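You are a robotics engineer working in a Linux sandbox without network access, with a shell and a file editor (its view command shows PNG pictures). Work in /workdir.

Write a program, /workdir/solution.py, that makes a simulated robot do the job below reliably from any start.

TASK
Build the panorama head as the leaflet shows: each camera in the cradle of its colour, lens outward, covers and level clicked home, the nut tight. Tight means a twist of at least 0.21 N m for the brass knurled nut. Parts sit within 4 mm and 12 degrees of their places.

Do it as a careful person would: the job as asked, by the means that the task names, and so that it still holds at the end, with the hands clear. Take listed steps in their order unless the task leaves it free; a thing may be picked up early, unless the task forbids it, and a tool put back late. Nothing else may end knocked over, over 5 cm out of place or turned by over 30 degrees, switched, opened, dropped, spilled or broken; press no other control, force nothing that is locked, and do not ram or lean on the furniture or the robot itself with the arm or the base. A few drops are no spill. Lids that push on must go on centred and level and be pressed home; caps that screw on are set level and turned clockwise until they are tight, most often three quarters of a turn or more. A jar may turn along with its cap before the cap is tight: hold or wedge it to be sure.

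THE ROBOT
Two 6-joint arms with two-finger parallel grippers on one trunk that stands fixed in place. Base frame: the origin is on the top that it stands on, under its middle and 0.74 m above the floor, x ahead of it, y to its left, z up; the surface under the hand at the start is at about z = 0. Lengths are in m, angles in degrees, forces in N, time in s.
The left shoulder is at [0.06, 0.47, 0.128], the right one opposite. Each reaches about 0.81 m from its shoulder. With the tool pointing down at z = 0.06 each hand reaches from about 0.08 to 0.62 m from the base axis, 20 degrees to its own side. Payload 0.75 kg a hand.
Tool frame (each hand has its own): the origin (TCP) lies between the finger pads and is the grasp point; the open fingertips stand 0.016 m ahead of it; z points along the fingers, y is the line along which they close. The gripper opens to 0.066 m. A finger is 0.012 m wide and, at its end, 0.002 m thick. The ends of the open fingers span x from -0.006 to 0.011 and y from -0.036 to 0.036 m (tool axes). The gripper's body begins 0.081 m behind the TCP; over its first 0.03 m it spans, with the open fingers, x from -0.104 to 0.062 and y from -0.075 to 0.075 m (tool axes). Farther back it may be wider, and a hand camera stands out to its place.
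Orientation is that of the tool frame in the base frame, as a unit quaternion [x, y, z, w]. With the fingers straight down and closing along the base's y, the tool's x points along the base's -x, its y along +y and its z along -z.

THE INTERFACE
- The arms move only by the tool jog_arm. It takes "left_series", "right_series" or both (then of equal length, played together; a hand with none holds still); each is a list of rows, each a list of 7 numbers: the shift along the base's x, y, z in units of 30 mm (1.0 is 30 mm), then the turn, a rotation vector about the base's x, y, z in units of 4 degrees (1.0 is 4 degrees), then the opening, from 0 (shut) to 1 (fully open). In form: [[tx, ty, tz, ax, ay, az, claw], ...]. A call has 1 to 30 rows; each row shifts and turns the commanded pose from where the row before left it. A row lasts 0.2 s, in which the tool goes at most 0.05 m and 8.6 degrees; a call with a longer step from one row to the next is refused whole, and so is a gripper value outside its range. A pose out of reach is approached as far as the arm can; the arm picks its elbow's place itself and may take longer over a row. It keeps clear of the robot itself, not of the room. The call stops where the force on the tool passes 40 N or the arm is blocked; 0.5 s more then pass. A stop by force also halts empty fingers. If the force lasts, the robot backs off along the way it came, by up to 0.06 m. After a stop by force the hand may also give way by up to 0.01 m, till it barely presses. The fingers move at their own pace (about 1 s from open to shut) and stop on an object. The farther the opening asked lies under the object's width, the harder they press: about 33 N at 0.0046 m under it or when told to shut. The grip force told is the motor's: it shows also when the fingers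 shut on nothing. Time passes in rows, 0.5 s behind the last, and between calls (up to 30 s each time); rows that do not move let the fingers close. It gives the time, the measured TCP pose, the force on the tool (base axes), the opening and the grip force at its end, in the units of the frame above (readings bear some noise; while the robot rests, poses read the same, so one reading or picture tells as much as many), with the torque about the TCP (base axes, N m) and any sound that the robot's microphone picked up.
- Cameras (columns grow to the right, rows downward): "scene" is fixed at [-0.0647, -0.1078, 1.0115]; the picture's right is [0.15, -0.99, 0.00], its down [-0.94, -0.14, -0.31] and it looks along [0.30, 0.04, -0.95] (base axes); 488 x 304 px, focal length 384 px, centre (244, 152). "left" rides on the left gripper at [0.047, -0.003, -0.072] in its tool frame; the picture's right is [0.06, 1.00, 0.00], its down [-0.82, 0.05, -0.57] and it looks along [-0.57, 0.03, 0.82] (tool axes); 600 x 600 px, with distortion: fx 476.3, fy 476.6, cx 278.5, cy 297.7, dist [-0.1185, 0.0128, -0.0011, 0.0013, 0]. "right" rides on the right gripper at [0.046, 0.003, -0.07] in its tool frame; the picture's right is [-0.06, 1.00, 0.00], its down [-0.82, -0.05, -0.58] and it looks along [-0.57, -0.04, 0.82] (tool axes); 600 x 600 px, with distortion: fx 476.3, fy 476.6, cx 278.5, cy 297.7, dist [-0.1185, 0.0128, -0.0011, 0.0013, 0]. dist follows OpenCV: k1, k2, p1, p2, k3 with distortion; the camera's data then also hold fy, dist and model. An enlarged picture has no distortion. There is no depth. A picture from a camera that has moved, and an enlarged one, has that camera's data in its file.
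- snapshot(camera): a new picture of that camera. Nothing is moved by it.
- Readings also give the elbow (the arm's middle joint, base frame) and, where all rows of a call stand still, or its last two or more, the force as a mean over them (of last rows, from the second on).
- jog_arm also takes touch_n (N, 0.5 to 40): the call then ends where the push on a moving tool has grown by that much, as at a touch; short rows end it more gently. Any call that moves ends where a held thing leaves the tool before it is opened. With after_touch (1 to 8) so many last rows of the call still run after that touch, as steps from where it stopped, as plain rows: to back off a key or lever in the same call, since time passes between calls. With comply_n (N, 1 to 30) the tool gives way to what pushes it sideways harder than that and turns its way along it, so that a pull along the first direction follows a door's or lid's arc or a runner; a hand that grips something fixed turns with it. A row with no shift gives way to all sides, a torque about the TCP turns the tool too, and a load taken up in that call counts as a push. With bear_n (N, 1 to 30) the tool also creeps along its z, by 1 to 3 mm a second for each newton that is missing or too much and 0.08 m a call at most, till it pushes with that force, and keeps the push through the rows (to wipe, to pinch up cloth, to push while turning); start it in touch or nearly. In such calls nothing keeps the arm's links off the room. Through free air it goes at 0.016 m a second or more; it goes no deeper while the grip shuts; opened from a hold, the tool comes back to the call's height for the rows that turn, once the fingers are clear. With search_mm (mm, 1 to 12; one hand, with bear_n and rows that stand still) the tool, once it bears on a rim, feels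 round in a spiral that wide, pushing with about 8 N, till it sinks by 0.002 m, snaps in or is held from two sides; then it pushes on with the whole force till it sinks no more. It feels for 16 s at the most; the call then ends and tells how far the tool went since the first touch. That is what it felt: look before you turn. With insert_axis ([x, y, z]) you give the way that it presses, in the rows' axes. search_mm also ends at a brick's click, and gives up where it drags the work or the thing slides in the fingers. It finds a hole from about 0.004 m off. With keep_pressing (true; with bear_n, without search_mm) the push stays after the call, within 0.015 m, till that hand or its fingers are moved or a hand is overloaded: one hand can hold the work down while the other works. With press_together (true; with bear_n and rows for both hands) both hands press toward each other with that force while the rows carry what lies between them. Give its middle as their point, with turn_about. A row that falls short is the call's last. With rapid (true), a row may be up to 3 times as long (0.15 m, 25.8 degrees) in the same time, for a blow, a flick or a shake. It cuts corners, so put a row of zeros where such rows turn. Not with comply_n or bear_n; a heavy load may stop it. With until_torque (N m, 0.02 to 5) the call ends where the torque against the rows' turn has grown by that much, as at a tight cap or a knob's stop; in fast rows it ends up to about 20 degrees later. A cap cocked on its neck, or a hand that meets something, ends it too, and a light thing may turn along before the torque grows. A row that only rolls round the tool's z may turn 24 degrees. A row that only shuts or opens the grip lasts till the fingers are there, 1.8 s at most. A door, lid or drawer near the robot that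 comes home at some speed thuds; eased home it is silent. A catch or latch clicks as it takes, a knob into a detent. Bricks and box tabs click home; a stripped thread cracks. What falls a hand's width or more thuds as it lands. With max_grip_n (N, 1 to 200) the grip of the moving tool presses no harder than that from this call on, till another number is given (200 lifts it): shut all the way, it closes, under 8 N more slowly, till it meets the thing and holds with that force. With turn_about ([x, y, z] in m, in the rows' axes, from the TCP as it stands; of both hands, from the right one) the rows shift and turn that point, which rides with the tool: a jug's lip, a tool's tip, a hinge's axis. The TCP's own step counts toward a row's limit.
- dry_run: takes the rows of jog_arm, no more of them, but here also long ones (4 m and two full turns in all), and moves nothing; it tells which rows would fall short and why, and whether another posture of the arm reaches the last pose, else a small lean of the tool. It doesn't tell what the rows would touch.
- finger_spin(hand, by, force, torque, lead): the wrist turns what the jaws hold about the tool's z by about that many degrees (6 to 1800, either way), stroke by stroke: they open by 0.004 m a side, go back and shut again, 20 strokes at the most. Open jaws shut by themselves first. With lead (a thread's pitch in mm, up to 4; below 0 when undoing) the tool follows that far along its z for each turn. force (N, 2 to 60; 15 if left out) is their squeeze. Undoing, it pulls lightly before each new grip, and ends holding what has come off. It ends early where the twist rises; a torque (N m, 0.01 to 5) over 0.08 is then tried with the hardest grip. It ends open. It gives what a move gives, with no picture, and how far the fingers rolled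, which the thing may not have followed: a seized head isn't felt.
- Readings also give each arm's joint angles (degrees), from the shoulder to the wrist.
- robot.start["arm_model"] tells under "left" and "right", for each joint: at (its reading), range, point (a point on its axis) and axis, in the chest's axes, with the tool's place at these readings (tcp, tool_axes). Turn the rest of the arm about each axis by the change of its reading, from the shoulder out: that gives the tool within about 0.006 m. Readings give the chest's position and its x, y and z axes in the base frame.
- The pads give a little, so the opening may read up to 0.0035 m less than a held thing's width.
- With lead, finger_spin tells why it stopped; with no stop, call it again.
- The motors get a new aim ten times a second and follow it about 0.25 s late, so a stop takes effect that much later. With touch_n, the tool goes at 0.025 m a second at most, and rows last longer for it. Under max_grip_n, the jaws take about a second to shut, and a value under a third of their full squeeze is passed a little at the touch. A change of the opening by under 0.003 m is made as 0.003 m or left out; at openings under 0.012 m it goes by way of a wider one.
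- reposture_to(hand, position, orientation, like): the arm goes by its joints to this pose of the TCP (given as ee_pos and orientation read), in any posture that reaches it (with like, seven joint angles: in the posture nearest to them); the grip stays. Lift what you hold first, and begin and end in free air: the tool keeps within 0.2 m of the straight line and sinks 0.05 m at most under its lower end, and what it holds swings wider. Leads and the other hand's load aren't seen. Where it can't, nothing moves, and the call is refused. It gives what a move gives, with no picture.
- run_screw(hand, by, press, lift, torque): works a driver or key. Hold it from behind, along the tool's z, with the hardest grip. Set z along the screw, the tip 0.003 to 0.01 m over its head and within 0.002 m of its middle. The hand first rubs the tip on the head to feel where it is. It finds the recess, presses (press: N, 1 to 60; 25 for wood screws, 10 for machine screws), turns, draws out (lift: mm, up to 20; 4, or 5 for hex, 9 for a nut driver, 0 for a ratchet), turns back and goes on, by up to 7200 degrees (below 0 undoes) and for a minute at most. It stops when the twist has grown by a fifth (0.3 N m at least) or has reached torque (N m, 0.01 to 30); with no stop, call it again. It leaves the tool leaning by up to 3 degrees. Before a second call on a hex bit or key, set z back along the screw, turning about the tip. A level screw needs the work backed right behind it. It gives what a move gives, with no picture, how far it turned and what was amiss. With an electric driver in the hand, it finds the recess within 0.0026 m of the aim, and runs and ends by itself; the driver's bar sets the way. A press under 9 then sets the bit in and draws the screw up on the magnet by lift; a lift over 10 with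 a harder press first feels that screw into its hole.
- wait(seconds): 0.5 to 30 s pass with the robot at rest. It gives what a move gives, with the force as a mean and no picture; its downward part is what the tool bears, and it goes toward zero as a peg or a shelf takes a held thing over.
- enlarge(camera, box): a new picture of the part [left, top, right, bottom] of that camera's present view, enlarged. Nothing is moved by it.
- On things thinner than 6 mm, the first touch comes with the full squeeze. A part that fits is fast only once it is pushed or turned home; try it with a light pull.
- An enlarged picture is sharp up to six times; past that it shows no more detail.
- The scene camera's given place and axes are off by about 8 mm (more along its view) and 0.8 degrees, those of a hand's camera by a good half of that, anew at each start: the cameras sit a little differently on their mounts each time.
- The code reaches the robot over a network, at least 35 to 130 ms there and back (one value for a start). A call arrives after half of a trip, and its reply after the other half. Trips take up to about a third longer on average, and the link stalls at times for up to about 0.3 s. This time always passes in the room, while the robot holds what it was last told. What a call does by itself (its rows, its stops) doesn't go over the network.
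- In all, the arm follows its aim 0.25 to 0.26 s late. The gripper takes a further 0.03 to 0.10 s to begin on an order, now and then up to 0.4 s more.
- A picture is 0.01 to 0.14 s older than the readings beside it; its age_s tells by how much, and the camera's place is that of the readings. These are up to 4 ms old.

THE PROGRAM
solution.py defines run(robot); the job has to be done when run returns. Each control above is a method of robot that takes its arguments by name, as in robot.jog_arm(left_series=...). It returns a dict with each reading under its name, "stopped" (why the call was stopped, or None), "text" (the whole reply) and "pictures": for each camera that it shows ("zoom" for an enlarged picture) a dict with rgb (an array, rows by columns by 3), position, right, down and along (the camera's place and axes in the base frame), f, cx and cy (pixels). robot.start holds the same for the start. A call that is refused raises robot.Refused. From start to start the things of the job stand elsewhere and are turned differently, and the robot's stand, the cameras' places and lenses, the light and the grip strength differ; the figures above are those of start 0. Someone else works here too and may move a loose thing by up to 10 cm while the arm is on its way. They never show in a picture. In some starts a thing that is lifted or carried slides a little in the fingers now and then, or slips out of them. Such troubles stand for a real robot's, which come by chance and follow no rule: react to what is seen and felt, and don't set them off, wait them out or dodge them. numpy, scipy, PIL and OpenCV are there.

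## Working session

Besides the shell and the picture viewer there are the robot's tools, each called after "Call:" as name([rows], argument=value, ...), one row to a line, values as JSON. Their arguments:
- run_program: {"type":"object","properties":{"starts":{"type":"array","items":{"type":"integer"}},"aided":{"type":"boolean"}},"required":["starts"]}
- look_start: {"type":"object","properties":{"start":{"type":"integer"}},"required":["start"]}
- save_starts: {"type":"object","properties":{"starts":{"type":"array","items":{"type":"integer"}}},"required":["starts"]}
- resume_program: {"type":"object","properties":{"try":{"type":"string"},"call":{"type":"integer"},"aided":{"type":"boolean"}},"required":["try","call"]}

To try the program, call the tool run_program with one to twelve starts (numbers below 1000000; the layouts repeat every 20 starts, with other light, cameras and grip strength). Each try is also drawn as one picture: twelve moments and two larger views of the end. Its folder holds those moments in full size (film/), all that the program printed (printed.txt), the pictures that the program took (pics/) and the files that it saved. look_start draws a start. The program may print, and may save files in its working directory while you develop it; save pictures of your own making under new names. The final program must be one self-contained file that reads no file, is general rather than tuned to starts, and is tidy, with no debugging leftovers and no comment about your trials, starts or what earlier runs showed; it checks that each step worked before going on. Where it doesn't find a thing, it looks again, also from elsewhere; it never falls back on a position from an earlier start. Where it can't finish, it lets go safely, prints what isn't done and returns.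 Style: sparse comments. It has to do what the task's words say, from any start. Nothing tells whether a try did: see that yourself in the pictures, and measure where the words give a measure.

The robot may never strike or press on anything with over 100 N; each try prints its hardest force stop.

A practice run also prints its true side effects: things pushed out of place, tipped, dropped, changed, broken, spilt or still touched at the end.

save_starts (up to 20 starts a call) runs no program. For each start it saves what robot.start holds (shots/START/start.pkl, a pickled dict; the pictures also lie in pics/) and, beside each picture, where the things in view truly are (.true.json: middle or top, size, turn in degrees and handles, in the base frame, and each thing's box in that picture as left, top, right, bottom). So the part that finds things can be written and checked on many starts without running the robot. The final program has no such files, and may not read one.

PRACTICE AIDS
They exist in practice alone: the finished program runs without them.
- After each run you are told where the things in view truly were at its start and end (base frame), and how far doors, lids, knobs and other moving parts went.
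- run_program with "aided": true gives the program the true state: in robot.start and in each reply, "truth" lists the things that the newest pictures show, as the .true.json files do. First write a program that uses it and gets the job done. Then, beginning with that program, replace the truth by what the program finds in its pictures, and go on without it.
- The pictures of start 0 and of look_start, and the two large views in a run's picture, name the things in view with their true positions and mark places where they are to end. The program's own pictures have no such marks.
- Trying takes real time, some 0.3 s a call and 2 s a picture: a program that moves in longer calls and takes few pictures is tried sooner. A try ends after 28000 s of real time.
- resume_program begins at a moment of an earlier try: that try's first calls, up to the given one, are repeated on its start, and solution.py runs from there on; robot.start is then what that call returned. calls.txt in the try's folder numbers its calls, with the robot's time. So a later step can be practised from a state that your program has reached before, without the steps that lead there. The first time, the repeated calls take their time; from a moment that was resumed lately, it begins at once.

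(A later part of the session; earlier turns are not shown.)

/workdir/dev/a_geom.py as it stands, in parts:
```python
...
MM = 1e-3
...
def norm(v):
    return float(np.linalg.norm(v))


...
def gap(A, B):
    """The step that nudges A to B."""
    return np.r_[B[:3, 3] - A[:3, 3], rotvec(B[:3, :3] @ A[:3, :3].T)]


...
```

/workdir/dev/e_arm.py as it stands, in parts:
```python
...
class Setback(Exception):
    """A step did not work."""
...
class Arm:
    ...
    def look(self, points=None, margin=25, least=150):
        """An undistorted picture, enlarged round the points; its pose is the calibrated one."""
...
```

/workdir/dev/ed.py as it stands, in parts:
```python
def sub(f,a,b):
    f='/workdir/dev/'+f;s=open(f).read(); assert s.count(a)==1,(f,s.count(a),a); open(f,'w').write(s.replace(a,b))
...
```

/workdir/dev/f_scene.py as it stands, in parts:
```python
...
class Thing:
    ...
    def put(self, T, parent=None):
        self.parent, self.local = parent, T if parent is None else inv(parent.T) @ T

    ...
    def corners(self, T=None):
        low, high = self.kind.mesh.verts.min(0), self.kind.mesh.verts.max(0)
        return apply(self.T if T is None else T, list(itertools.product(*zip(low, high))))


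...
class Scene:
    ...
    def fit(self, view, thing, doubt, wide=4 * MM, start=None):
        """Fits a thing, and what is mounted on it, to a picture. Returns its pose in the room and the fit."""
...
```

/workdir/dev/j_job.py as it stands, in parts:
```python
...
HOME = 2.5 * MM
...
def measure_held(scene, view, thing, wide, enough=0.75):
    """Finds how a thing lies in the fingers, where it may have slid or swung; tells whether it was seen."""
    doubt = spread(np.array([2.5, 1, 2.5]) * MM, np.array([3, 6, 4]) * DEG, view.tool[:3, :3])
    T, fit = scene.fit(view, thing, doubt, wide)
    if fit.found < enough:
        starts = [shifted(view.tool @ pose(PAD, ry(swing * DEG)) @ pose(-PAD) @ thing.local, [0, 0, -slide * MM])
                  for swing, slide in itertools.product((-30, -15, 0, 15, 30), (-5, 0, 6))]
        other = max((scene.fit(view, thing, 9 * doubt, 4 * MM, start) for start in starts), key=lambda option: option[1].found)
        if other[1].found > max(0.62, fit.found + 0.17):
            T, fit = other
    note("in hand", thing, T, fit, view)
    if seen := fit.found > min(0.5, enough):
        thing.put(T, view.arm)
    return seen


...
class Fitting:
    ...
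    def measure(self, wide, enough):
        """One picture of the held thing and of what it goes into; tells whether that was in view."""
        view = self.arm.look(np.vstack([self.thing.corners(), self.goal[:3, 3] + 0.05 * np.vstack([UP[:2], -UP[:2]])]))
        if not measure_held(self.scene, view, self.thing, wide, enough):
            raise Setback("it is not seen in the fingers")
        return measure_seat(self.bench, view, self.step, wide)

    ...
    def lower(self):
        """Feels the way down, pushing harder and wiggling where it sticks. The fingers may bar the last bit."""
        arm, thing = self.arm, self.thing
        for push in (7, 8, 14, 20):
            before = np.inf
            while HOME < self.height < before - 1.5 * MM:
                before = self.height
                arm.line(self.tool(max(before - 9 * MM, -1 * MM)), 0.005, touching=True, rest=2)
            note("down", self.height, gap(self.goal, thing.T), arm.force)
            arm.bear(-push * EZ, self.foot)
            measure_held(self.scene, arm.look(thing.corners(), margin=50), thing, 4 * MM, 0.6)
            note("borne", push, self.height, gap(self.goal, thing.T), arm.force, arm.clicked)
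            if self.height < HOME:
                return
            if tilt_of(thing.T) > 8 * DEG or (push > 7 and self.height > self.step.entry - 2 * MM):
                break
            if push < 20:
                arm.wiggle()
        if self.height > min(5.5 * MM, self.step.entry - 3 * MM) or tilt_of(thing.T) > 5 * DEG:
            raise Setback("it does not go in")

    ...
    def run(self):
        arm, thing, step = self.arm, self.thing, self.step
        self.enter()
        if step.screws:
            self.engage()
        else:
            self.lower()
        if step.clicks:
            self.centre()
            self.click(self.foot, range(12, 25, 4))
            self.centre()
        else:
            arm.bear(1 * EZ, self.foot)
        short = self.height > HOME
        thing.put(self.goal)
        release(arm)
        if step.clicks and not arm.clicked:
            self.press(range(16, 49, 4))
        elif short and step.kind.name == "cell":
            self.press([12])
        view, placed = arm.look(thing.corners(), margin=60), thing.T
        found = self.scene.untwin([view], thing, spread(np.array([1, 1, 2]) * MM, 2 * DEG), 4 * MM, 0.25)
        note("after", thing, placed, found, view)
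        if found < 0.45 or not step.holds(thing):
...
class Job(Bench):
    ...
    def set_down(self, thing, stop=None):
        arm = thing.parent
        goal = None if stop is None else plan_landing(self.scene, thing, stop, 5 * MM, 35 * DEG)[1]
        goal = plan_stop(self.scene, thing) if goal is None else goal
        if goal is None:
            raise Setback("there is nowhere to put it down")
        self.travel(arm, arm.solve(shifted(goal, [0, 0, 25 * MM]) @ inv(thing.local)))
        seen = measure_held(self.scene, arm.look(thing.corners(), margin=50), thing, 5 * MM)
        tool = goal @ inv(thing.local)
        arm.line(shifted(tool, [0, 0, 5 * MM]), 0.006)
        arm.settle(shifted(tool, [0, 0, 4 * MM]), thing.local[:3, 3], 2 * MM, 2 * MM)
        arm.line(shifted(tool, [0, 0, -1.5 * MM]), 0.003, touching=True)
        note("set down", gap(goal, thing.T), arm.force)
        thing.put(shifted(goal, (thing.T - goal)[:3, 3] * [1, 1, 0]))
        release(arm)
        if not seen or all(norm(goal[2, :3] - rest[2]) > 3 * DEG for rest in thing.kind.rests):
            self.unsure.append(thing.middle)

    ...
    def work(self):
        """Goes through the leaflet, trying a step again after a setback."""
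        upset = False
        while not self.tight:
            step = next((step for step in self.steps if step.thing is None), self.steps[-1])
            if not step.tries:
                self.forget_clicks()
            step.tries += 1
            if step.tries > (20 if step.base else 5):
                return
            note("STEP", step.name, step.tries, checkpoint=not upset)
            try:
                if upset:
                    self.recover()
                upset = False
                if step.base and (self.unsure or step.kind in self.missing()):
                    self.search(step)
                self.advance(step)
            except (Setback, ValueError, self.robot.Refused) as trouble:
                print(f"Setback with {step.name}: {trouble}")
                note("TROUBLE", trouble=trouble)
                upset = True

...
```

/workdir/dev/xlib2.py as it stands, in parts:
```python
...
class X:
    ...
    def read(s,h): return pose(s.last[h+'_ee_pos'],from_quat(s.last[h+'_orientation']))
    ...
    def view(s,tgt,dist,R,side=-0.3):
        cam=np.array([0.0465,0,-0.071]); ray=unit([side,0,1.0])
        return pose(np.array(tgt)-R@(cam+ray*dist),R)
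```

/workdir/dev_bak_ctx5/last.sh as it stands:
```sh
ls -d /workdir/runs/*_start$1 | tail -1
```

```bash
cd /workdir/dev; cat > _a.py <<'E'
from ed import *
f='j_job.py'
sub(f,'where it may have slid or swung; tells whether it was seen."""','where it may have slid or swung; gives the share of its edges that showed."""')
sub(f,'''    if seen := fit.found > min(0.5, enough):
        thing.put(T, view.arm)
    return seen
''','''    if fit.found > min(0.5, enough):
        thing.put(T, view.arm)
    return fit.found
''')
sub(f,'if not measure_held(self.scene, view, self.thing, wide, enough):','if measure_held(self.scene, view, self.thing, wide, enough) <= min(0.5, enough):')
sub(f,'seen = measure_held(self.scene, arm.look(thing.corners(), margin=50), thing, 5 * MM)\n','seen = measure_held(self.scene, arm.look(thing.corners(), margin=50), thing, 5 * MM) > 0.5\n')
sub(f,'''            measure_held(self.scene, arm.look(thing.corners(), margin=50), thing, 4 * MM, 0.6)
''','''            found = measure_held(self.scene, arm.look(thing.corners(), margin=50), thing, 4 * MM, 0.6)
''')
sub(f,'''arm.force, arm.clicked)
            if self.height < HOME:
''','''arm.force, arm.clicked)
            if not self.step.clicks and (found < 0.35 or norm(gap(self.goal, thing.T)[:2]) > 6 * MM):
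                raise Setback("it has shifted in the fingers")
            if self.height < HOME:
''')
sub(f,'''            self.lower()
        if step.clicks:
''','''            self.lower()
        short = self.height > HOME
        if step.clicks:
''')
sub(f,'''        short = self.height > HOME
        thing.put(self.goal)
''','''        thing.put(self.goal)
''')
sub(f,'''            except (Setback, ValueError, self.robot.Refused) as trouble:
                print(f"Setback with''','''            except (Setback, ValueError, IndexError, self.robot.Refused) as trouble:
                print(f"Setback with''')
sub(f,'''            except (Setback, ValueError, self.robot.Refused) as trouble:
                print(f"Setback in leaving''','''            except (Setback, ValueError, IndexError, self.robot.Refused) as trouble:
                print(f"Setback in leaving''')
E
python _a.py; grep -n "HOVER" *.py | grep -v '^_'; grep -n "sharp" b_mesh.py; python final.py; awk 'length>130{print FILENAME": "FNR": "$0}' [a-k]_*.py | grep -v "note("; cat e_arm.py
```

```text
h_plan.py:6:HOVER = 12 * MM
old_job.py:250:        self.travel(arm, raised(arm, poised(HOVER), thing.corners(thing.local), CRUISE))
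66:        self.edges, self.painted, self.sharp = edges[keep], painted[keep], bend[keep] < 0.5
2574 lines; long: [1300, 1331, 1736, 1896]
unused attr sharp 209
unused global HOVER
g_find.py: 134:         points.append(np.vstack([apply(inv(T), rays[some] * depth[some, None]), rim[np.arange(32) * len(rim) // 32]]) - mesh.centre)
g_find.py: 165:         fixtures = [apply(at, np.vstack([oblong(2 * half[0], 2 * half[1], radius, z) for z in np.linspace(-half[2], half[2], 25)]))
h_plan.py: 176:         second = min(best_grasp([Stances(place.arm, thing, stop, obstacles, upright=35 * DEG), place], firm, best.cost - detour)[1]
i_bench.py: 123:                 self.travel(arm, max(self.viewpoints(arm, survey.head[:3, 3] + [0, 0, 0.02], leans, low), key=worth, default=None))


# -------------------------------------------------------------------- arms

OPENING = 0.066
WHOLE = (0, 0, 600, 600)
STILL = np.zeros(6)


def eased(rows):
    t = np.linspace(0, 1, rows + 1)[1:]
    return t * t * (3 - 2 * t)


class Setback(Exception):
    """A step did not work."""


class Calibration:
    """Where a hand truly is: joint zeros, sag, the stand of the arm and the camera's mount."""

    SPREAD = np.r_[np.array([2, 1.5, 1.5, 3, 2, 3]) * DEG, np.array([0.1, 0.3, 0.4, 0.4]) * DEG,
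                   [4 * MM] * 3, [0.5 * DEG] * 2, [4.5 * MM] * 3, [0.5 * DEG] * 3]

    def __init__(self, shoulder, mount):
        self.shoulder, self.drawn_mount = shoulder, mount
        self.values = np.zeros(len(self.SPREAD))

    def weights(self, q):
        T, points, axes = forward(self.shoulder, q)
        loads = (((points[1] + points[2]) / 2, 7.8), (0.4 * points[2] + 0.6 * points[3], 7.4),
                 (points[3] + 0.085 * T[:3, 2], 8.3))
        return np.array([sum(load * (axes[j, 1] * (c[0] - points[j, 0]) - axes[j, 0] * (c[1] - points[j, 1]))
                             for c, load in loads[min(j - 1, 2):]) for j in range(1, 5)])

    def bend(self, q):
        return self.values[:6] + np.r_[0, self.values[6:10] * self.weights(q), 0]

    @property
    def stand(self):
        return pose(self.shoulder + self.values[10:13], rot(np.r_[self.values[13:15], 0])) @ pose(-self.shoulder)

    @property
    def mount(self):
        return pose(self.values[15:18], rot(self.values[18:21])) @ self.drawn_mount

    def tool(self, q):
        return self.stand @ forward(self.shoulder, q + self.bend(q))[0]

    def joints(self, T):
        true = inverse(self.shoulder, inv(self.stand) @ T)
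        return wrap(true - self.bend(true - self.values[:6]))

    def rough_joints(self, poses):
        return wrap(inverse(self.shoulder, inv(self.stand) @ poses) - self.bend(np.radians([0, 20, 70, 0, 90, 0])))

    def slopes(self, q, point):
        """How the camera's frame shifts at a point and turns, per value, in base axes."""
        T, points, axes = forward(self.shoulder, q + self.bend(q))
        turns = np.vstack([axes, axes[1:5] * self.weights(q)[:, None], np.zeros((3, 3)), [EX, EY],
                           np.zeros((3, 3)), T[:3, :3].T])
        centres = np.vstack([points, points[1:5], [self.shoulder] * 5, [T[:3, 3]] * 6])
        shifts = np.cross(turns, point - centres)
        shifts[10:13], shifts[15:18] = np.eye(3), T[:3, :3].T
        return np.hstack([shifts, turns]).T


class Arm:
    """Moves one arm in true coordinates, making up for the sag and friction of its joints."""

    GIVE = np.array([0.165, 0.165, 0.12, 0.45, 0.4, 3.3]) * DEG
    JERK = np.array([0.15, 0.2, 0.2, 0.11, 0.13, 0.2]) * DEG

    def __init__(self, robot, name):
        self.robot, self.name = robot, name
        self.side = 1 if name == "left" else -1
        start = robot.start
        self.shoulder = np.array(start["arm_model"][name]["point"][1]) + start["chest position"]
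        self.take(start)
        self.lens = start["pictures"][name]
        self.model = Calibration(self.shoulder, inv(self.read) @ View(self.lens).at)
        self.gains = white_balance(self.lens["rgb"])
        self.aim, self.bias, self.claw = self.read, np.zeros(6), 1.0
        self.clicked, self.way_out, self.adrift = False, None, True

    def take(self, reply):
        self.stopped = reply.get("stopped")
        self.read = pose(reply[self.name + "_ee_pos"], from_quat(reply[self.name + "_orientation"]))
        self.q = inverse(self.shoulder, self.read)
        if np.isnan(self.q).any():
            self.q = np.radians(np.delete(reply[self.name + "_joint angles"], 2))
            self.q[[0, 3, 5]] *= -self.side
        self.opening = reply[self.name + "_opening"]
        self.force = np.array(reply.get(self.name + "_mean force", reply[self.name + "_ft_force"]))
        self.moment = np.array(reply[self.name + "_moment"])
        self.text = reply.get("text", "")
        self.twist = -self.moment @ self.read[:3, 2]

    @property
    def T(self):
        return self.model.tool(self.q)

    def solve(self, T):
        q = self.model.joints(T)
        return q if ((q > JOINT_LOW - 3 * DEG) & (q < JOINT_HIGH + 3 * DEG)).all() else None

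    def jacobian(self, q, point):
        T, points, axes = forward(self.shoulder, q + self.model.bend(q))
        return np.hstack([np.cross(axes, apply(T, point) - points), axes]).T

    def friction(self, q):
        """The middle and the half width of the band in which a joint's command leads it at rest."""
        load = np.r_[0, self.model.weights(q), 0]
        return (self.bias - self.GIVE * load,
                np.array([0.19, 0.55 + 0.065 * abs(load[1]), 0.5, 0.2, 0.24, 0.22]) * DEG)

    @property
    def slack(self):
        return np.nan_to_num(wrap(inverse(self.shoulder, self.aim) - self.q) - self.friction(self.q)[0])

    def reposture(self, q):
        """Goes there by the joints, which also makes the commanded pose known."""
        T = forward(self.shoulder, q + self.friction(q)[0] - self.bias)[0]
        like = np.insert(np.degrees(q) * [-self.side, 1, 1, -self.side, 1, -self.side], 2, 0)
        self.take(self.robot.reposture_to(hand=self.name, position=T[:3, 3].tolist(), orientation=to_quat(T),
                                          like=like.tolist()))
        self.aim, self.bias, self.adrift = self.read if self.stopped else T, np.zeros(6), bool(self.stopped)

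    def jog(self, steps, **options):
        """Sends steps of the commanded pose. A stop that was not asked for is a setback."""
        for first in range(0, len(steps), 30):
            some = steps[first:first + 30]
            rows = [[*map(float, step[:3] / 0.03), *map(float, step[3:] / (4 * DEG)), self.claw] for step in some]
            self.take(self.robot.jog_arm(**{self.name + "_series": rows}, **options))
            self.clicked |= "snap" in self.text
            for step in some:
                self.aim = nudged(self.aim, step)
            if self.stopped:
                self.aim, self.bias, self.adrift = self.read, np.zeros(6), True
                if "until_torque" in options and "torque" in self.stopped:
                    return
                raise Setback(f"the {self.name} arm was stopped: {self.stopped}")

    def command(self, aims, rest=0):
        aim, steps = self.aim, []
        for q in aims:
            step = gap(aim, forward(self.shoulder, q)[0])
            parts = int(max(norm(step[:3]) / 0.048, norm(step[3:]) / (8.4 * DEG))) + 1
            steps += [step / parts] * parts
            aim = nudged(aim, step)
        self.jog(steps + [STILL] * rest)

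    def follow(self, path, fine=False, touching=False, rest=0):
        """Goes through joint angles, a row for each. Fine moves add to the lead that a joint has."""
        q, slack, aims = self.q, self.slack, []
        for goal in path:
            middle, band = self.friction(goal)
            way = np.sign(goal - q)
            wanted = way * (np.maximum(0.75 * band, way * slack) if fine else band)
            slack = slack + (wanted - slack) * np.minimum(np.abs(goal - q) / (0.02 * DEG), 1)
            q = goal
            aims.append(q + middle + slack)
        self.command(aims, rest)
        if not touching:
            self.learn(self.slack - slack)

    def learn(self, miss):
        """Allows for a small miss of the joints from now on. A large one means that the arm is held back."""
        seen = self.bias + miss
        self.bias = np.clip(seen - np.clip(miss, -0.6 * DEG, 0.6 * DEG), np.minimum(seen, 0), np.maximum(seen, 0))
        off = gap(self.T, self.model.tool(self.q + self.bias))
        note("bias", off, self.bias / DEG * MM, quiet=norm(off[:3]) < 6 * MM and norm(off[3:]) < 2.5 * DEG)
        if norm(off[:3]) > 15 * MM or norm(off[3:]) > 6 * DEG:
            self.bias, self.adrift = np.zeros(6), True
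            raise Setback(f"the {self.name} arm does not follow")

    def path_to(self, goal, pace=0.012):
        start = self.T
        step = gap(start, goal)
        rows = int(max(norm(step[:3]) / pace, norm(step[3:]) / (pace * 300 * DEG)) * 1.4) + 1
        path = np.array([self.model.joints(nudged(start, step * t)) for t in eased(rows)])
        if not (path[:, 2] > 20 * DEG).all() or np.abs(path[:, [2, 4, 5]] / [156, 122, 173]).max() > DEG:
            raise Setback("a pose is out of reach")
        return path

    def line(self, goal, pace=0.012, **options):
        self.follow(self.path_to(goal, pace), **options)

    def at_height(self, q, point, z):
        """The joint angles with the shoulder alone turned so that a point of the tool is at that height."""
        q = q.copy()
        for _ in range(3):
            q[1] += (z - apply(self.model.tool(q), point)[2]) / min(self.jacobian(q, point)[2, 1], -0.1)
        return q

    def settle(self, goal, point, within=0.8 * MM, height=1.0 * MM, angle=1.2 * DEG, tries=7, ahead=False):
        """Small moves of few joints bring a point of the tool to its goal; with ahead, the shoulder is left to do."""
        target = apply(goal, point)
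        scale = 1 / np.array([within, within, height, angle, angle, angle])
        joints = [0, 2, 3, 4, 5] if ahead else range(6)
        for attempt in range(tries + 1):
            q = self.at_height(self.q, point, target[2]) if ahead else self.q
            T = self.model.tool(q)
            error = np.r_[target - apply(T, point), gap(T, goal)[3:]] * scale
            worst = max(norm(error[:2]), abs(error[2]), norm(error[3:]))
            if worst < 1 or attempt == tries:
                break
            J = self.jacobian(q, point) * scale[:, None]
            if ahead:
                J = J - np.outer(J[:, 1], J[2] / J[2, 1])
            best = (np.inf, None)
            for count in range(1, len(joints) + 1):
                for used in map(list, itertools.combinations(joints, count)):
                    part = J[:, used]
                    move = np.linalg.solve(part.T @ part + np.eye(count) / (3 * DEG) ** 2, part.T @ error)
                    left = norm(error - part @ move) ** 2 + norm(part * self.JERK[used]) ** 2
                    if left < best[0]:
                        best = (left, np.eye(6)[:, used] @ move)
            path = np.linspace(self.q, self.q + 0.8 * best[1], int(norm(error[:3] / scale[:3]) / (4 * MM)) + 2)[1:]
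            if ahead and apply(self.model.tool(path[-1]), point)[2] < target[2] + 4 * MM:
                q = self.at_height(path[-1], point, target[2] + 8 * MM)
                path = [np.r_[self.q[0], q[1], self.q[2:]], q]
            self.follow(path, fine=True, rest=1)
        return worst

    def bear(self, force, point, rows=3):
        """Commands the joints so that a point of the tool, held where it is, pushes with that force."""
        middle, band = self.friction(self.q)
        torque = self.jacobian(self.q, point)[:3].T @ force
        wanted = self.GIVE * torque + band * np.clip(torque / [2, 2, 2, 0.5, 0.5, 0.5], -1, 1)
        self.command(np.linspace(self.slack, wanted, rows + 1)[1:] + self.q + middle, rest=2)

    def roll(self, angle, pace=22 * DEG, **options):
        """Turns the hand about its own axis, clockwise as seen from behind."""
        rows = int(abs(angle) / pace) + 1
        self.jog([np.r_[0, 0, 0, self.aim[:3, 2] * angle / rows]] * rows + [STILL] * 2, **options)

    def wiggle(self):
        t = np.linspace(0, 4 * math.pi, 21)
        radius = 5 * MM * np.sin(t / 4)
        loop = np.c_[radius * np.cos(t), radius * np.sin(t), np.zeros((len(t), 3)), 4 * DEG * np.sin(1.5 * t)]
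        self.jog(list(np.diff(loop, axis=0)))

    def grip(self, width, force=None):
        self.claw = float(np.clip(width / OPENING, 0, 1))
        self.jog([STILL] * 2, **({} if force is None else {"max_grip_n": force}))

    def pixels(self, points):
        """Where points show in the camera's plain picture, lens distortion included."""
        X = apply(inv(self.T @ self.model.mount), points)
        xy = np.clip(X[:, :2] / np.maximum(X[:, 2:], 1e-3), -0.9, 0.9)
        r2 = (xy ** 2).sum(1, keepdims=True)
        k = self.lens.get("dist", (0, 0))
        return xy * (1 + k[0] * r2 + k[1] * r2 ** 2) * self.lens["f"] + [self.lens["cx"], self.lens["cy"]]

    def look(self, points=None, margin=25, least=150):
        """An undistorted picture, enlarged round the points; its pose is the calibrated one."""
        box = WHOLE
        if points is not None:
            uv = self.pixels(points)
            low, high = np.clip(uv.min(0) - margin, 0, 600), np.clip(uv.max(0) + margin, 0, 600)
            size = min(600, max(least, *(high - low)))
            corner = np.clip((low + high - size) / 2, 0, 600 - size)
            box = (*corner, *(corner + size))
        reply = self.robot.enlarge(camera=self.name, box=[int(round(v)) for v in box])
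        view = View(reply["pictures"]["zoom"], self.gains)
        q = inverse(self.shoulder, view.at @ inv(self.model.drawn_mount))
        if not np.isnan(q).any():
            self.q = q
        view.arm, view.q, view.tool, view.opening = self, self.q, self.T, self.opening
        view.at = view.tool @ self.model.mount
        return view


def viewpoint(target, distance, R, offset=0.3):
    """The tool pose, turned as R, from which the camera has the target clear of the fingers."""
    ray = unit([-offset, 0, 1])
    return pose(target - R @ (np.array([0.0465, 0, -0.071]) + ray * distance), R)


def turned_by(R):
    out = np.zeros((6, 6))
    out[:3, :3] = out[3:, 3:] = R[:3, :3]
    return out


def spread(shift, turn, axes=np.eye(3)):
    """A pose's covariance from standard deviations, one or three for each of shift and turn."""
    return turned_by(axes) @ np.diag(np.r_[np.ones(3) * shift, np.ones(3) * turn] ** 2) @ turned_by(axes).T


class Survey:
    """Fits the head's place and both arms' calibrations to sightings of the head."""

    def __init__(self, arms, head):
        self.arms, self.head, self.sightings = arms, head, []
        self.size = len(Calibration.SPREAD)
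        self.prior = np.r_[[0.05, 0.05, 20 * DEG], Calibration.SPREAD, Calibration.SPREAD] ** -2
        self.covariance = np.diag(1 / self.prior)
        for arm in arms:
            arm.model.values = np.zeros(self.size)

    def expect(self, arm, q):
        """The head's pose in the camera's frame, and its slopes by all unknowns."""
        camera = arm.model.tool(q) @ arm.model.mount
        J = np.zeros((6, len(self.prior)))
        J[[0, 1, 5], [0, 1, 2]] = 1
        first = 3 + self.arms.index(arm) * self.size
        J[:, first:first + self.size] = -arm.model.slopes(q, self.head[:3, 3])
        return inv(camera) @ self.head, turned_by(camera).T @ J

    def surprise(self, arm, q, fit):
        """How unlikely a sighting is, as a squared number of standard deviations."""
        T, J = self.expect(arm, q)
        miss, doubt = gap(T, fit.T), J @ self.covariance @ J.T + spread(0.6 * MM, 0.2 * DEG)
        return float(miss @ np.linalg.solve(np.eye(6) + fit.information @ doubt, fit.information) @ miss)

    def add(self, arm, q, fit):
        self.sightings.append((arm, q, fit))
        noise = spread(0.2 * MM, 0.06 * DEG)
        for _ in range(3):
            values = np.r_[0, 0, 0, self.arms[0].model.values, self.arms[1].model.values]
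            H, pull = np.diag(self.prior), -self.prior * values
            for owner, angles, seen in self.sightings:
                T, J = self.expect(owner, angles)
                soften = np.linalg.inv(np.eye(6) + seen.information @ noise)
                W, miss = soften @ seen.information, gap(T, seen.T)
                trust = 1.0 if len(self.sightings) < 4 or seen is fit else 1 / (1 + miss @ W @ miss / 40)
                H += trust * J.T @ W @ J
                pull += trust * J.T @ (W @ miss + soften @ seen.pull)
            self.covariance = np.linalg.inv(H)
            step = self.covariance @ pull
            self.head = nudged(self.head, np.r_[step[:2], 0, 0, 0, step[2]])
            for k, owner in enumerate(self.arms):
                owner.model.values = owner.model.values + step[3 + k * self.size:3 + (k + 1) * self.size]
```

```bash
cd /workdir; grep -h "borne" runs/03[5-8]_*/printed.txt | head -5; grep -h "borne" runs/03[5-8]_*/printed.txt | wc -l; grep -h -B3 -A1 "borne" runs/038_start128/printed.txt | sed -n 1,12p | cut -c1-220
```

```text
0
```

```bash
cd /workdir; cat dev/x_common.py; cat dev/last.sh; ls runs/038_start128 | head -20
```

```text
import pickle, time, os, sys, traceback
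np.set_printoptions(precision=1, suppress=True, linewidth=200)
LOG, CALLS, CTX, POINTS = [], [], {}, {}
def keep(view, **k):
    LOG.append(dict(jpg=cv2.imencode('.jpg', np.clip(view.rgb[..., ::-1], 0, 255).astype(np.uint8), [1, 93])[1], f=view.f, c=view.c, at=view.at, q=view.q, tool=view.tool, opening=view.opening, arm=view.arm.name, call=ncall(), **k))
def ncall(): return len(CALLS) + CTX.get('first', 0)
def dump(**k):
    pickle.dump(dict(log=LOG, calls=CALLS, first=CTX.get('first', 0), **k), open('log.pkl', 'wb'))
class Recorder:
    def __init__(self, robot): self._r = robot; self.start = robot.start; self.Refused = robot.Refused; self.truth = robot.start.get('truth')
    def __getattr__(self, name):
        def call(**k):
            try: r = getattr(self._r, name)(**k)
            except self.Refused as e: CALLS.append((name, k, dict(refused=str(e)))); raise
            self.truth = r.get('truth') or self.truth; CTX['time'] = r.get('time', CTX.get('time', 0))
            CALLS.append((name, k, {a: b for a, b in r.items() if a not in ('pictures',)}))
            h = [l for l in r.get('text', '').split('\n') if 'heard' in l]
            if h or r.get('stopped'): note('  ~', *h, r.get('stopped'))
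            return r
        return call
def said(arm):
    return [l for l in arm.text.split('\n') if not l.startswith(('left', 'right', 'chest', 'time', 'stops so'))]
def fmt(x):
    if isinstance(x, np.ndarray) and x.shape == (6,): return str(x / [MM, MM, MM, DEG, DEG, DEG])
    if isinstance(x, float): return '%.1f' % (x / MM) + 'mm' if abs(x) < 0.11 else '%.2f' % x
    return str(x)
def note(what, *a, quiet=False, views=None, checkpoint=False, trouble=None):
    if quiet or 'job' not in CTX or 'notes' not in CTX: return
    job = CTX['job']
    if checkpoint and job.scene.head is not None: save_point(job)
    if a and isinstance(a[0], Thing):
        thing, T, fit, view = a; T0 = thing.T
        if not isinstance(fit, Fit): T, T0, fit = T0, T, Fit(None, None, None, fit, 0)
        keep(view, what=what, kind=thing.kind.name, T=T, T0=T0, found=fit.found, scene=[(t.kind.name, T0 if t is thing else t.T) for t in job.scene.standing() + [t for t in job.scene.things if t.parent is view.arm]])
        s = '#%d %s found %.2f/%d %s' % (len(LOG) - 1, thing.kind.name, fit.found, fit.points, fmt(gap(T0, T)))
    else: s = ' '.join(map(fmt, a))
    for v in views or []:
        if not hasattr(v, 'kept'): keep(v); v.kept = len(LOG) - 1
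    if views: s += ' #%d..%d' % (views[0].kept, views[-1].kept)
    if trouble is not None: s += repr(trouble) + ('' if isinstance(trouble, Setback) else traceback.format_exc())
    if what == 'STEP': s += ' t=%d cpu=%d' % (CTX.get('time', 0), time.process_time())
    print('%4d %s %s' % (ncall(), what, s), file=CTX['notes'], flush=True)
def save_point(job):
    sc = job.scene; owner = lambda t: None if t.parent is None else 'head' if t.parent is sc.head else job.arms.index(t.parent)
    POINTS[ncall()] = pickle.dumps(dict(
        arms=[(a.model.values, a.aim, a.bias, a.claw) for a in job.arms], head=sc.head.T, leaflet=sc.leaflet, unsure=job.unsure,
        trays=[(TRAY_KINDS.index(t.kind), t.local) for t in sc.trays], things=[(t.kind.name, t.local, owner(t)) for t in sc.things],
        steps=[None if s.thing is None else sc.things.index(s.thing) for s in job.steps[1:]]))
    pickle.dump(dict(POINTS, start=CTX['start']), open('points.pkl', 'wb'))
def small_start(start):
    s = {k: v for k, v in start.items() if k != 'pictures'}
    s['pictures'] = {k: dict(v, rgb=v['rgb'][::2, ::2].copy()) for k, v in start['pictures'].items()}
    return s
def restore(robot, run, call):
    P = pickle.load(open('/workdir/runs/%s/points.pkl' % run, 'rb')); d = pickle.loads(P[call]); now = robot.start
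    robot.start = CTX['start'] = P['start']; CTX['first'] = call; job = CTX['job'] = Job(robot); sc = job.scene
    for a, (a.model.values, a.aim, a.bias, a.claw) in zip(job.arms, d['arms']): a.take(now); a.adrift = False
    sc.head = job.steps[0].thing = Thing(HEAD_KIND, d['head']); sc.leaflet = d['leaflet']; sc.trays = [Thing(TRAY_KINDS[k], T) for k, T in d['trays']]
    sc.things = [Thing(KINDS[n], T, None if o is None else sc.head if o == 'head' else job.arms[o]) for n, T, o in d['things']]; job.unsure = d['unsure']
    for s, k in zip(job.steps[1:], d['steps']): s.thing = None if k is None else sc.things[k]
    return job
def hook(job): pass
RESUME = None
def run(robot):
    robot = Recorder(robot); CTX['notes'] = open('notes.txt', 'w')
    global print
    import builtins; print = lambda *a, **k: builtins.print(*a, **k) if 'file' in k or not str(a[0]).startswith('Setback') else None
    if RESUME: job = restore(robot, *RESUME)
    else: job = CTX['job'] = Job(robot); CTX['start'] = small_start(robot.start)
    hook(job)
    try:
        job.work(); job.leave()
        undone = [step.name for step in job.steps if step.thing is None] + ["tightening the nut"] * (not job.tight)
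        print("Not done: " + ", ".join(undone) if undone else "The panorama head is built."); note('END', *undone)
    finally: dump(values=[a.model.values for a in job.arms])
#!/bin/sh
# last.sh RUNPREFIX : short digest of each run
for d in /workdir/runs/$1*; do echo "== $d: $(grep -c STEP $d/notes.txt) steps, $(grep STEP $d/notes.txt | tail -1 | sed 's/.* t=/t=/')"; grep "TROUBLE\|stopped\|Error\|END\| post " $d/notes.txt | grep -v "torque grew" | cut -c1-150 | head -${2:-14}; done
calls.txt
film
film.png
log.pkl
notes.txt
pics
points.pkl
printed.txt
solution.py
```

```bash
cd /workdir; python - <<'E'
import glob,re
rows=[]
for f in sorted(glob.glob('runs/03[4-8]_*/notes.txt')):
    L=open(f).read().split('\n'); step=''
    for i,l in enumerate(L):
        if ' STEP ' in l: step=l.split('STEP')[1].split(' t=')[0]
        if ' borne ' in l:
            m=re.findall(r'\[([^\]]*)\]',l)[0].split(); g=[float(x) for x in m]
            lat=(g[0]**2+g[1]**2)**.5
            if 'cover' not in step and 'level' not in step and lat>3: rows.append((round(lat,1),f.split('/')[1],step,l[:110]))
for r in sorted(rows)[::-1][:25]: print(r)
E
sed -n 60,68p dev/b_mesh.py; sed -n 1,12p dev/h_plan.py; sed -n 128,136p dev/g_find.py; sed -n 160,168p dev/g_find.py; sed -n 168,180p dev/h_plan.py
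```

```text
(11.4, '037_start128', " the green camera's cell 1", ' 508 borne 8 24.1mm [  3.7 -10.8  24.1 -12.3  -4.3   0.6] [-4.4  6.2  8. ] False')
(11.3, '038_start128', " the green camera's cell 1", ' 338 borne 20 1.6mm [-2.8 10.9  1.6  2.   1.1  0.3] [-1.4  1.  17.9] False')
(11.3, '034_start112', " the red camera's cell 1", ' 337 borne 7 0.6mm [  3.9 -10.6   0.6 -20.   -7.   -0. ] [ 2.8 -5.4 13.9] False')
(7.6, '038_start132', " the blue camera's cell 1", ' 248 borne 7 2.0mm [-7.1  2.7  2.   1.5 11.  -0.3] [ 4.3 -9.4 12.1] False')
(7.3, '037_start128', " the green camera's cell 1", ' 504 borne 7 25.0mm [ 1.8 -7.1 25.  -1.1 -0.5  0.4] [-4.2  6.2  8.1] False')
(5.5, '037_start128', " the blue camera's cell 5", ' 458 borne 7 4.1mm [-3.9 -3.9  4.1 -5.9  4.8  0.4] [ 1.1 -3.2  9.2] False')
(5.3, '035_start104', " the blue camera's cell 1", ' 238 borne 7 24.7mm [ 3.5 -4.  24.7 -0.8 -1.4  0.2] [-0.8  0.5 10.7] False')
(4.7, '037_start122', ' the red camera 1', ' 262 borne 7 11.6mm [ 1.4 -4.5 11.6 -2.  -0.5  0.3] [ 0.7 -4.4 15. ] False')
(4.7, '037_start122', " the blue camera's cell 1", ' 292 borne 7 24.5mm [ 3.5 -3.1 24.5 -1.8 -2.  -0.3] [ 0.7 -3.3 12.8] False')
(3.9, '038_start128', " the green camera's cell 1", ' 331 borne 8 10.2mm [-0.6  3.9 10.2  0.2  0.3  0.5] [-1.4  1.6 11.7] False')
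(3.8, '038_start128', " the green camera's cell 1", ' 335 borne 14 5.7mm [-0.5  3.8  5.7  0.6  0.6  0.2] [-1.7  1.6 15.3] False')
(3.6, '038_start134', " the blue camera's cell 1", ' 269 borne 7 23.1mm [ 1.3 -3.4 23.1 -1.4 -0.5  0. ] [-4.2  4.8  4.7] False')
(3.6, '035_start110', " the blue camera's cell 1", ' 246 borne 7 1.0mm [-1.7 -3.2  1.  -2.8  2.   0.2] [-1.5  4.1  5.6] False')
(3.6, '035_start108', ' the red camera 1', ' 292 borne 8 2.0mm [-3.5  1.   2.   2.3  6.2 -0.4] [ 0.6 -3.6 14.2] False')
(3.5, '037_start122', ' the spacer tube 1', ' 134 borne 7 -2.4mm [ 2.6  2.4 -2.4  0.  -1.6 -0.1] [0.5 1.6 9.9] False')
(3.4, '034_start112', " the blue camera's cell 1", ' 280 borne 7 -0.5mm [ 3.3 -1.  -0.5 -0.6 -4.5 -0. ] [ 1.9 -4.1  9.8] False')
(3.3, '038_start128', " the green camera's cell 1", ' 327 borne 7 17.7mm [-0.5  3.3 17.7 -2.5 -0.9  0.3] [-0.2  0.6 11.7] False')
(3.2, '038_start139', " the blue camera's cell 1", ' 265 borne 7 0.9mm [ 2.4  2.1  0.9  2.3 -1.  -0. ] [-0.7  1.3  9.9] False')
(3.1, '037_start123', " the blue camera's cell 1", ' 219 borne 7 1.1mm [ 0.9  3.   1.1  2.3 -1.3  0.2] [ 1.2 -0.8  9.1] False')
        self.levels = (self.normals * a).sum(1)
        owner = {(t[k], t[(k + 1) % 3]): i for i, t in enumerate(self.tris.tolist()) for k in range(3)}
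        edges = np.array([(u, v, i, owner[v, u]) for (u, v), i in owner.items() if u < v])
        bend = (self.normals[edges[:, 2]] * self.normals[edges[:, 3]]).sum(1)
        painted = self.labels[edges[:, 2]] != self.labels[edges[:, 3]]
        keep = (bend < 0.9999) | painted
        self.edges, self.painted, self.sharp = edges[keep], painted[keep], bend[keep] < 0.5
        self.centre = (self.verts.min(0) + self.verts.max(0)) / 2 * EZ
        self.radius = float(np.linalg.norm(self.verts - self.centre, axis=1).max())


# ---------------------------------------------------------------- planning

CRUISE = 0.13
HOVER = 12 * MM


def posture_cost(q):
    """How far joint angles are from comfortable ones; infinite outside their range."""
    d = np.degrees(q)
    elbow_out = -norm(UPPER_ARM) * np.sin(q[..., 1] + 11 * DEG) * np.abs(np.sin(q[..., 0]))
        T = pose(distance * EZ - R @ mesh.centre, R)
        backdrop = Backdrop([(mesh, T)])
        depth, paint, body = backdrop.cast(rays)
        hits = np.flatnonzero(body == 0)
        some = hits[(np.arange(64) * 0.618034 % 1 * len(hits)).astype(int)]
        rim = contour(view, mesh, T, backdrop, 64).points
        points.append(np.vstack([apply(inv(T), rays[some] * depth[some, None]), rim[np.arange(32) * len(rim) // 32]]) - mesh.centre)
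        layers.append(np.r_[paint[some], [LAYERS.index("edge")] * 32])
        area = len(hits) * (4 * distance / view.f) ** 2
    """Finds things in a set of calibrated pictures."""

    def __init__(self, scene, views):
        self.scene, self.views = scene, views
        self.random = np.random.default_rng(len(views))
        fixtures = [apply(at, np.vstack([oblong(2 * half[0], 2 * half[1], radius, z) for z in np.linspace(-half[2], half[2], 25)]))
                    for at, half, radius in scene.fixtures]
        for view in views:
            fingers = [apply(view.tool @ pose([0, side * view.opening / 2, 0]), mesh.verts) for side, mesh in FINGERS.items()]
        grasp, cost = best_grasp([pick, place], firm, best.cost)
        if grasp is not None:
            best = Leg(cost, pick.arm, pick, grasp, True)
    detour = 5.0
    if best.cost < detour + 2:
        return best
    for xy, heading in itertools.product(free_spots(obstacles, kind), spins(1 if kind.round else 12)):
        stop = kind.resting(xy, heading)
        second = min(best_grasp([Stances(place.arm, thing, stop, obstacles, upright=35 * DEG), place], firm, best.cost - detour)[1]
                     for place in places)
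        for pick in picks if second + detour < best.cost else ():
            down = Stances(pick.arm, thing, stop, obstacles, 5 * MM, upright=35 * DEG)
            grasp, first = best_grasp([pick, down], kind.costs, best.cost - detour - second)
```

```bash
cd /workdir; grep -B6 -A6 "^ 337 borne" runs/034_start112/notes.txt | cut -c1-150; echo; grep -B6 -A6 "^ 248 borne" runs/038_start132/notes.txt | cut -c1-150; echo;  grep -A18 "^ 327 borne" runs/038_start128/notes.txt | cut -c1-150
```

```text
 328 head #97 head found 0.78/113 [-0.3 -0.2 -0.1 -0.1  0.  -0.1]
 328 base #98 red camera found 0.96/69 [-0.   0.1  0.   0.   0.   0. ]
 332 aimed 0.28 32.0mm [ 0.6 -0.7 32.  -0.7 -0.4  0.2]
 333 entered 20.6mm [ 0.  -1.3 20.6 -0.1  0.1  0.2] [-0.7  1.6  0.5]
 335 down 0.3mm [ 0.1  0.9  0.3  0.  -0.   0.1] [ 1.3 -1.4  6.8]
 337 in hand #99 cell found 0.81/116 [  3.9 -11.7   0.7 -19.9  -7.   -0.1]
 337 borne 7 0.6mm [  3.9 -10.6   0.6 -20.   -7.   -0. ] [ 2.8 -5.4 13.9] False
 341 twins cell lead 3.37 8.26/0.70 3.16/0.67
 341 after #100 cell found 0.70/0 [-0.2  0.3 -0.  -0.7 -0.3  0.2]
 341 STEP the blue camera's cover 1 t=688 cpu=76
 341 PLAN the blue camera's cover right 0.63 True False 2.62 42.0mm
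 344 twins cover lead 1.23 2.08/0.85 -0.41/0.84
 344 inspect #101 cover found 0.85/0 [-0.3 -1.  -0.  -1.6  0.3 -0.3]

 241 head #79 head found 0.96/99 [-0.1 -0.2  0.1 -0.   0.  -0. ]
 241 base #80 blue camera found 0.94/93 [-0.  -0.1  0.1  0.   0.   0.2]
 243 aimed 0.0mm 29.4mm [ 0.5 -0.4 29.4 -0.6  0.3  0.1]
 244 entered 13.6mm [-2.5  0.8 13.6  0.3  0.9 -0. ] [-4.2  8.2 -1. ]
 246 down 1.4mm [-1.8  0.5  1.4  0.3  0.2 -0.1] [-2.5  2.1  4.9]
 248 in hand #81 cell found 0.93/117 [-6.3  0.7  0.8  1.  11.1  0.1]
 248 borne 7 2.0mm [-7.1  2.7  2.   1.5 11.  -0.3] [ 4.3 -9.4 12.1] False
 252 twins cell lead 1.26 4.13/0.94 2.86/0.95
 252 after #82 cell found 0.94/0 [-0.2  0.2  0.7 -0.3 -0.7  0.1]
 252 STEP the green camera's cell 1 t=533 cpu=71
 252 PLAN the green camera's cell left 6.37 True False 22.91 32.0mm
 255 twins cell lead 1.62 5.74/0.98 3.97/0.98
 255 inspect #83 cell found 0.98/0 [-0.3 -0.2  0.   0.1  0.2  0.3]

 327 borne 7 17.7mm [-0.5  3.3 17.7 -2.5 -0.9  0.3] [-0.2  0.6 11.7] False
 329 down 11.9mm [-0.1  3.8 11.9  0.   0.1  0.5] [-11.5  16.9  10. ]
 331 in hand #81 cell found 0.28/80 [-0.4  1.5  3.3 -4.1 -1.1  0.3]
 331 borne 8 10.2mm [-0.6  3.9 10.2  0.2  0.3  0.5] [-1.4  1.6 11.7] False
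 333 down 5.9mm [-0.6  5.1  5.9  0.7  0.4  0.3] [-10.8  17.5   8.8]
 335 in hand #82 cell found 0.18/83 [-0.5  2.2  6.5 -4.4 -1.2 -0.1]
 335 borne 14 5.7mm [-0.5  3.8  5.7  0.6  0.6  0.2] [-1.7  1.6 15.3] False
 336 down 2.3mm [-2.5 11.3  2.3  1.9  1.   0.3] [-4.2  5.8 12.7]
 338 in hand #83 cell found 0.23/137 [ 0.2  0.   0.3  0.4  0.7 -0.7]
 338 borne 20 1.6mm [-2.8 10.9  1.6  2.   1.1  0.3] [-1.4  1.  17.9] False
 346 pushed 12 [-0.6  0.3 10.2] False 59.1mm
 350 twins cell lead 2.40 1.99/0.00 -1.13/0.00
 350 after #84 cell found 0.00/0 [0. 0. 0. 0. 0. 0.]
 350 TROUBLE Setback('it is not seen in its seat')
 350 STEP the green camera's cell 2 t=656 cpu=52
 363 stock 4 0.60 #85..88
 363 shows head 0.82 [ 0.1  0.4  0.3  0.   0.  -0. ]
 363 shows clamp 0.94 [-0.3 -0.4 -0.8 -0.2 -0.1  0.1]
 363 shows cell 0.82 [-0.   0.3  0.1  0.5  0.1  0.4]
```

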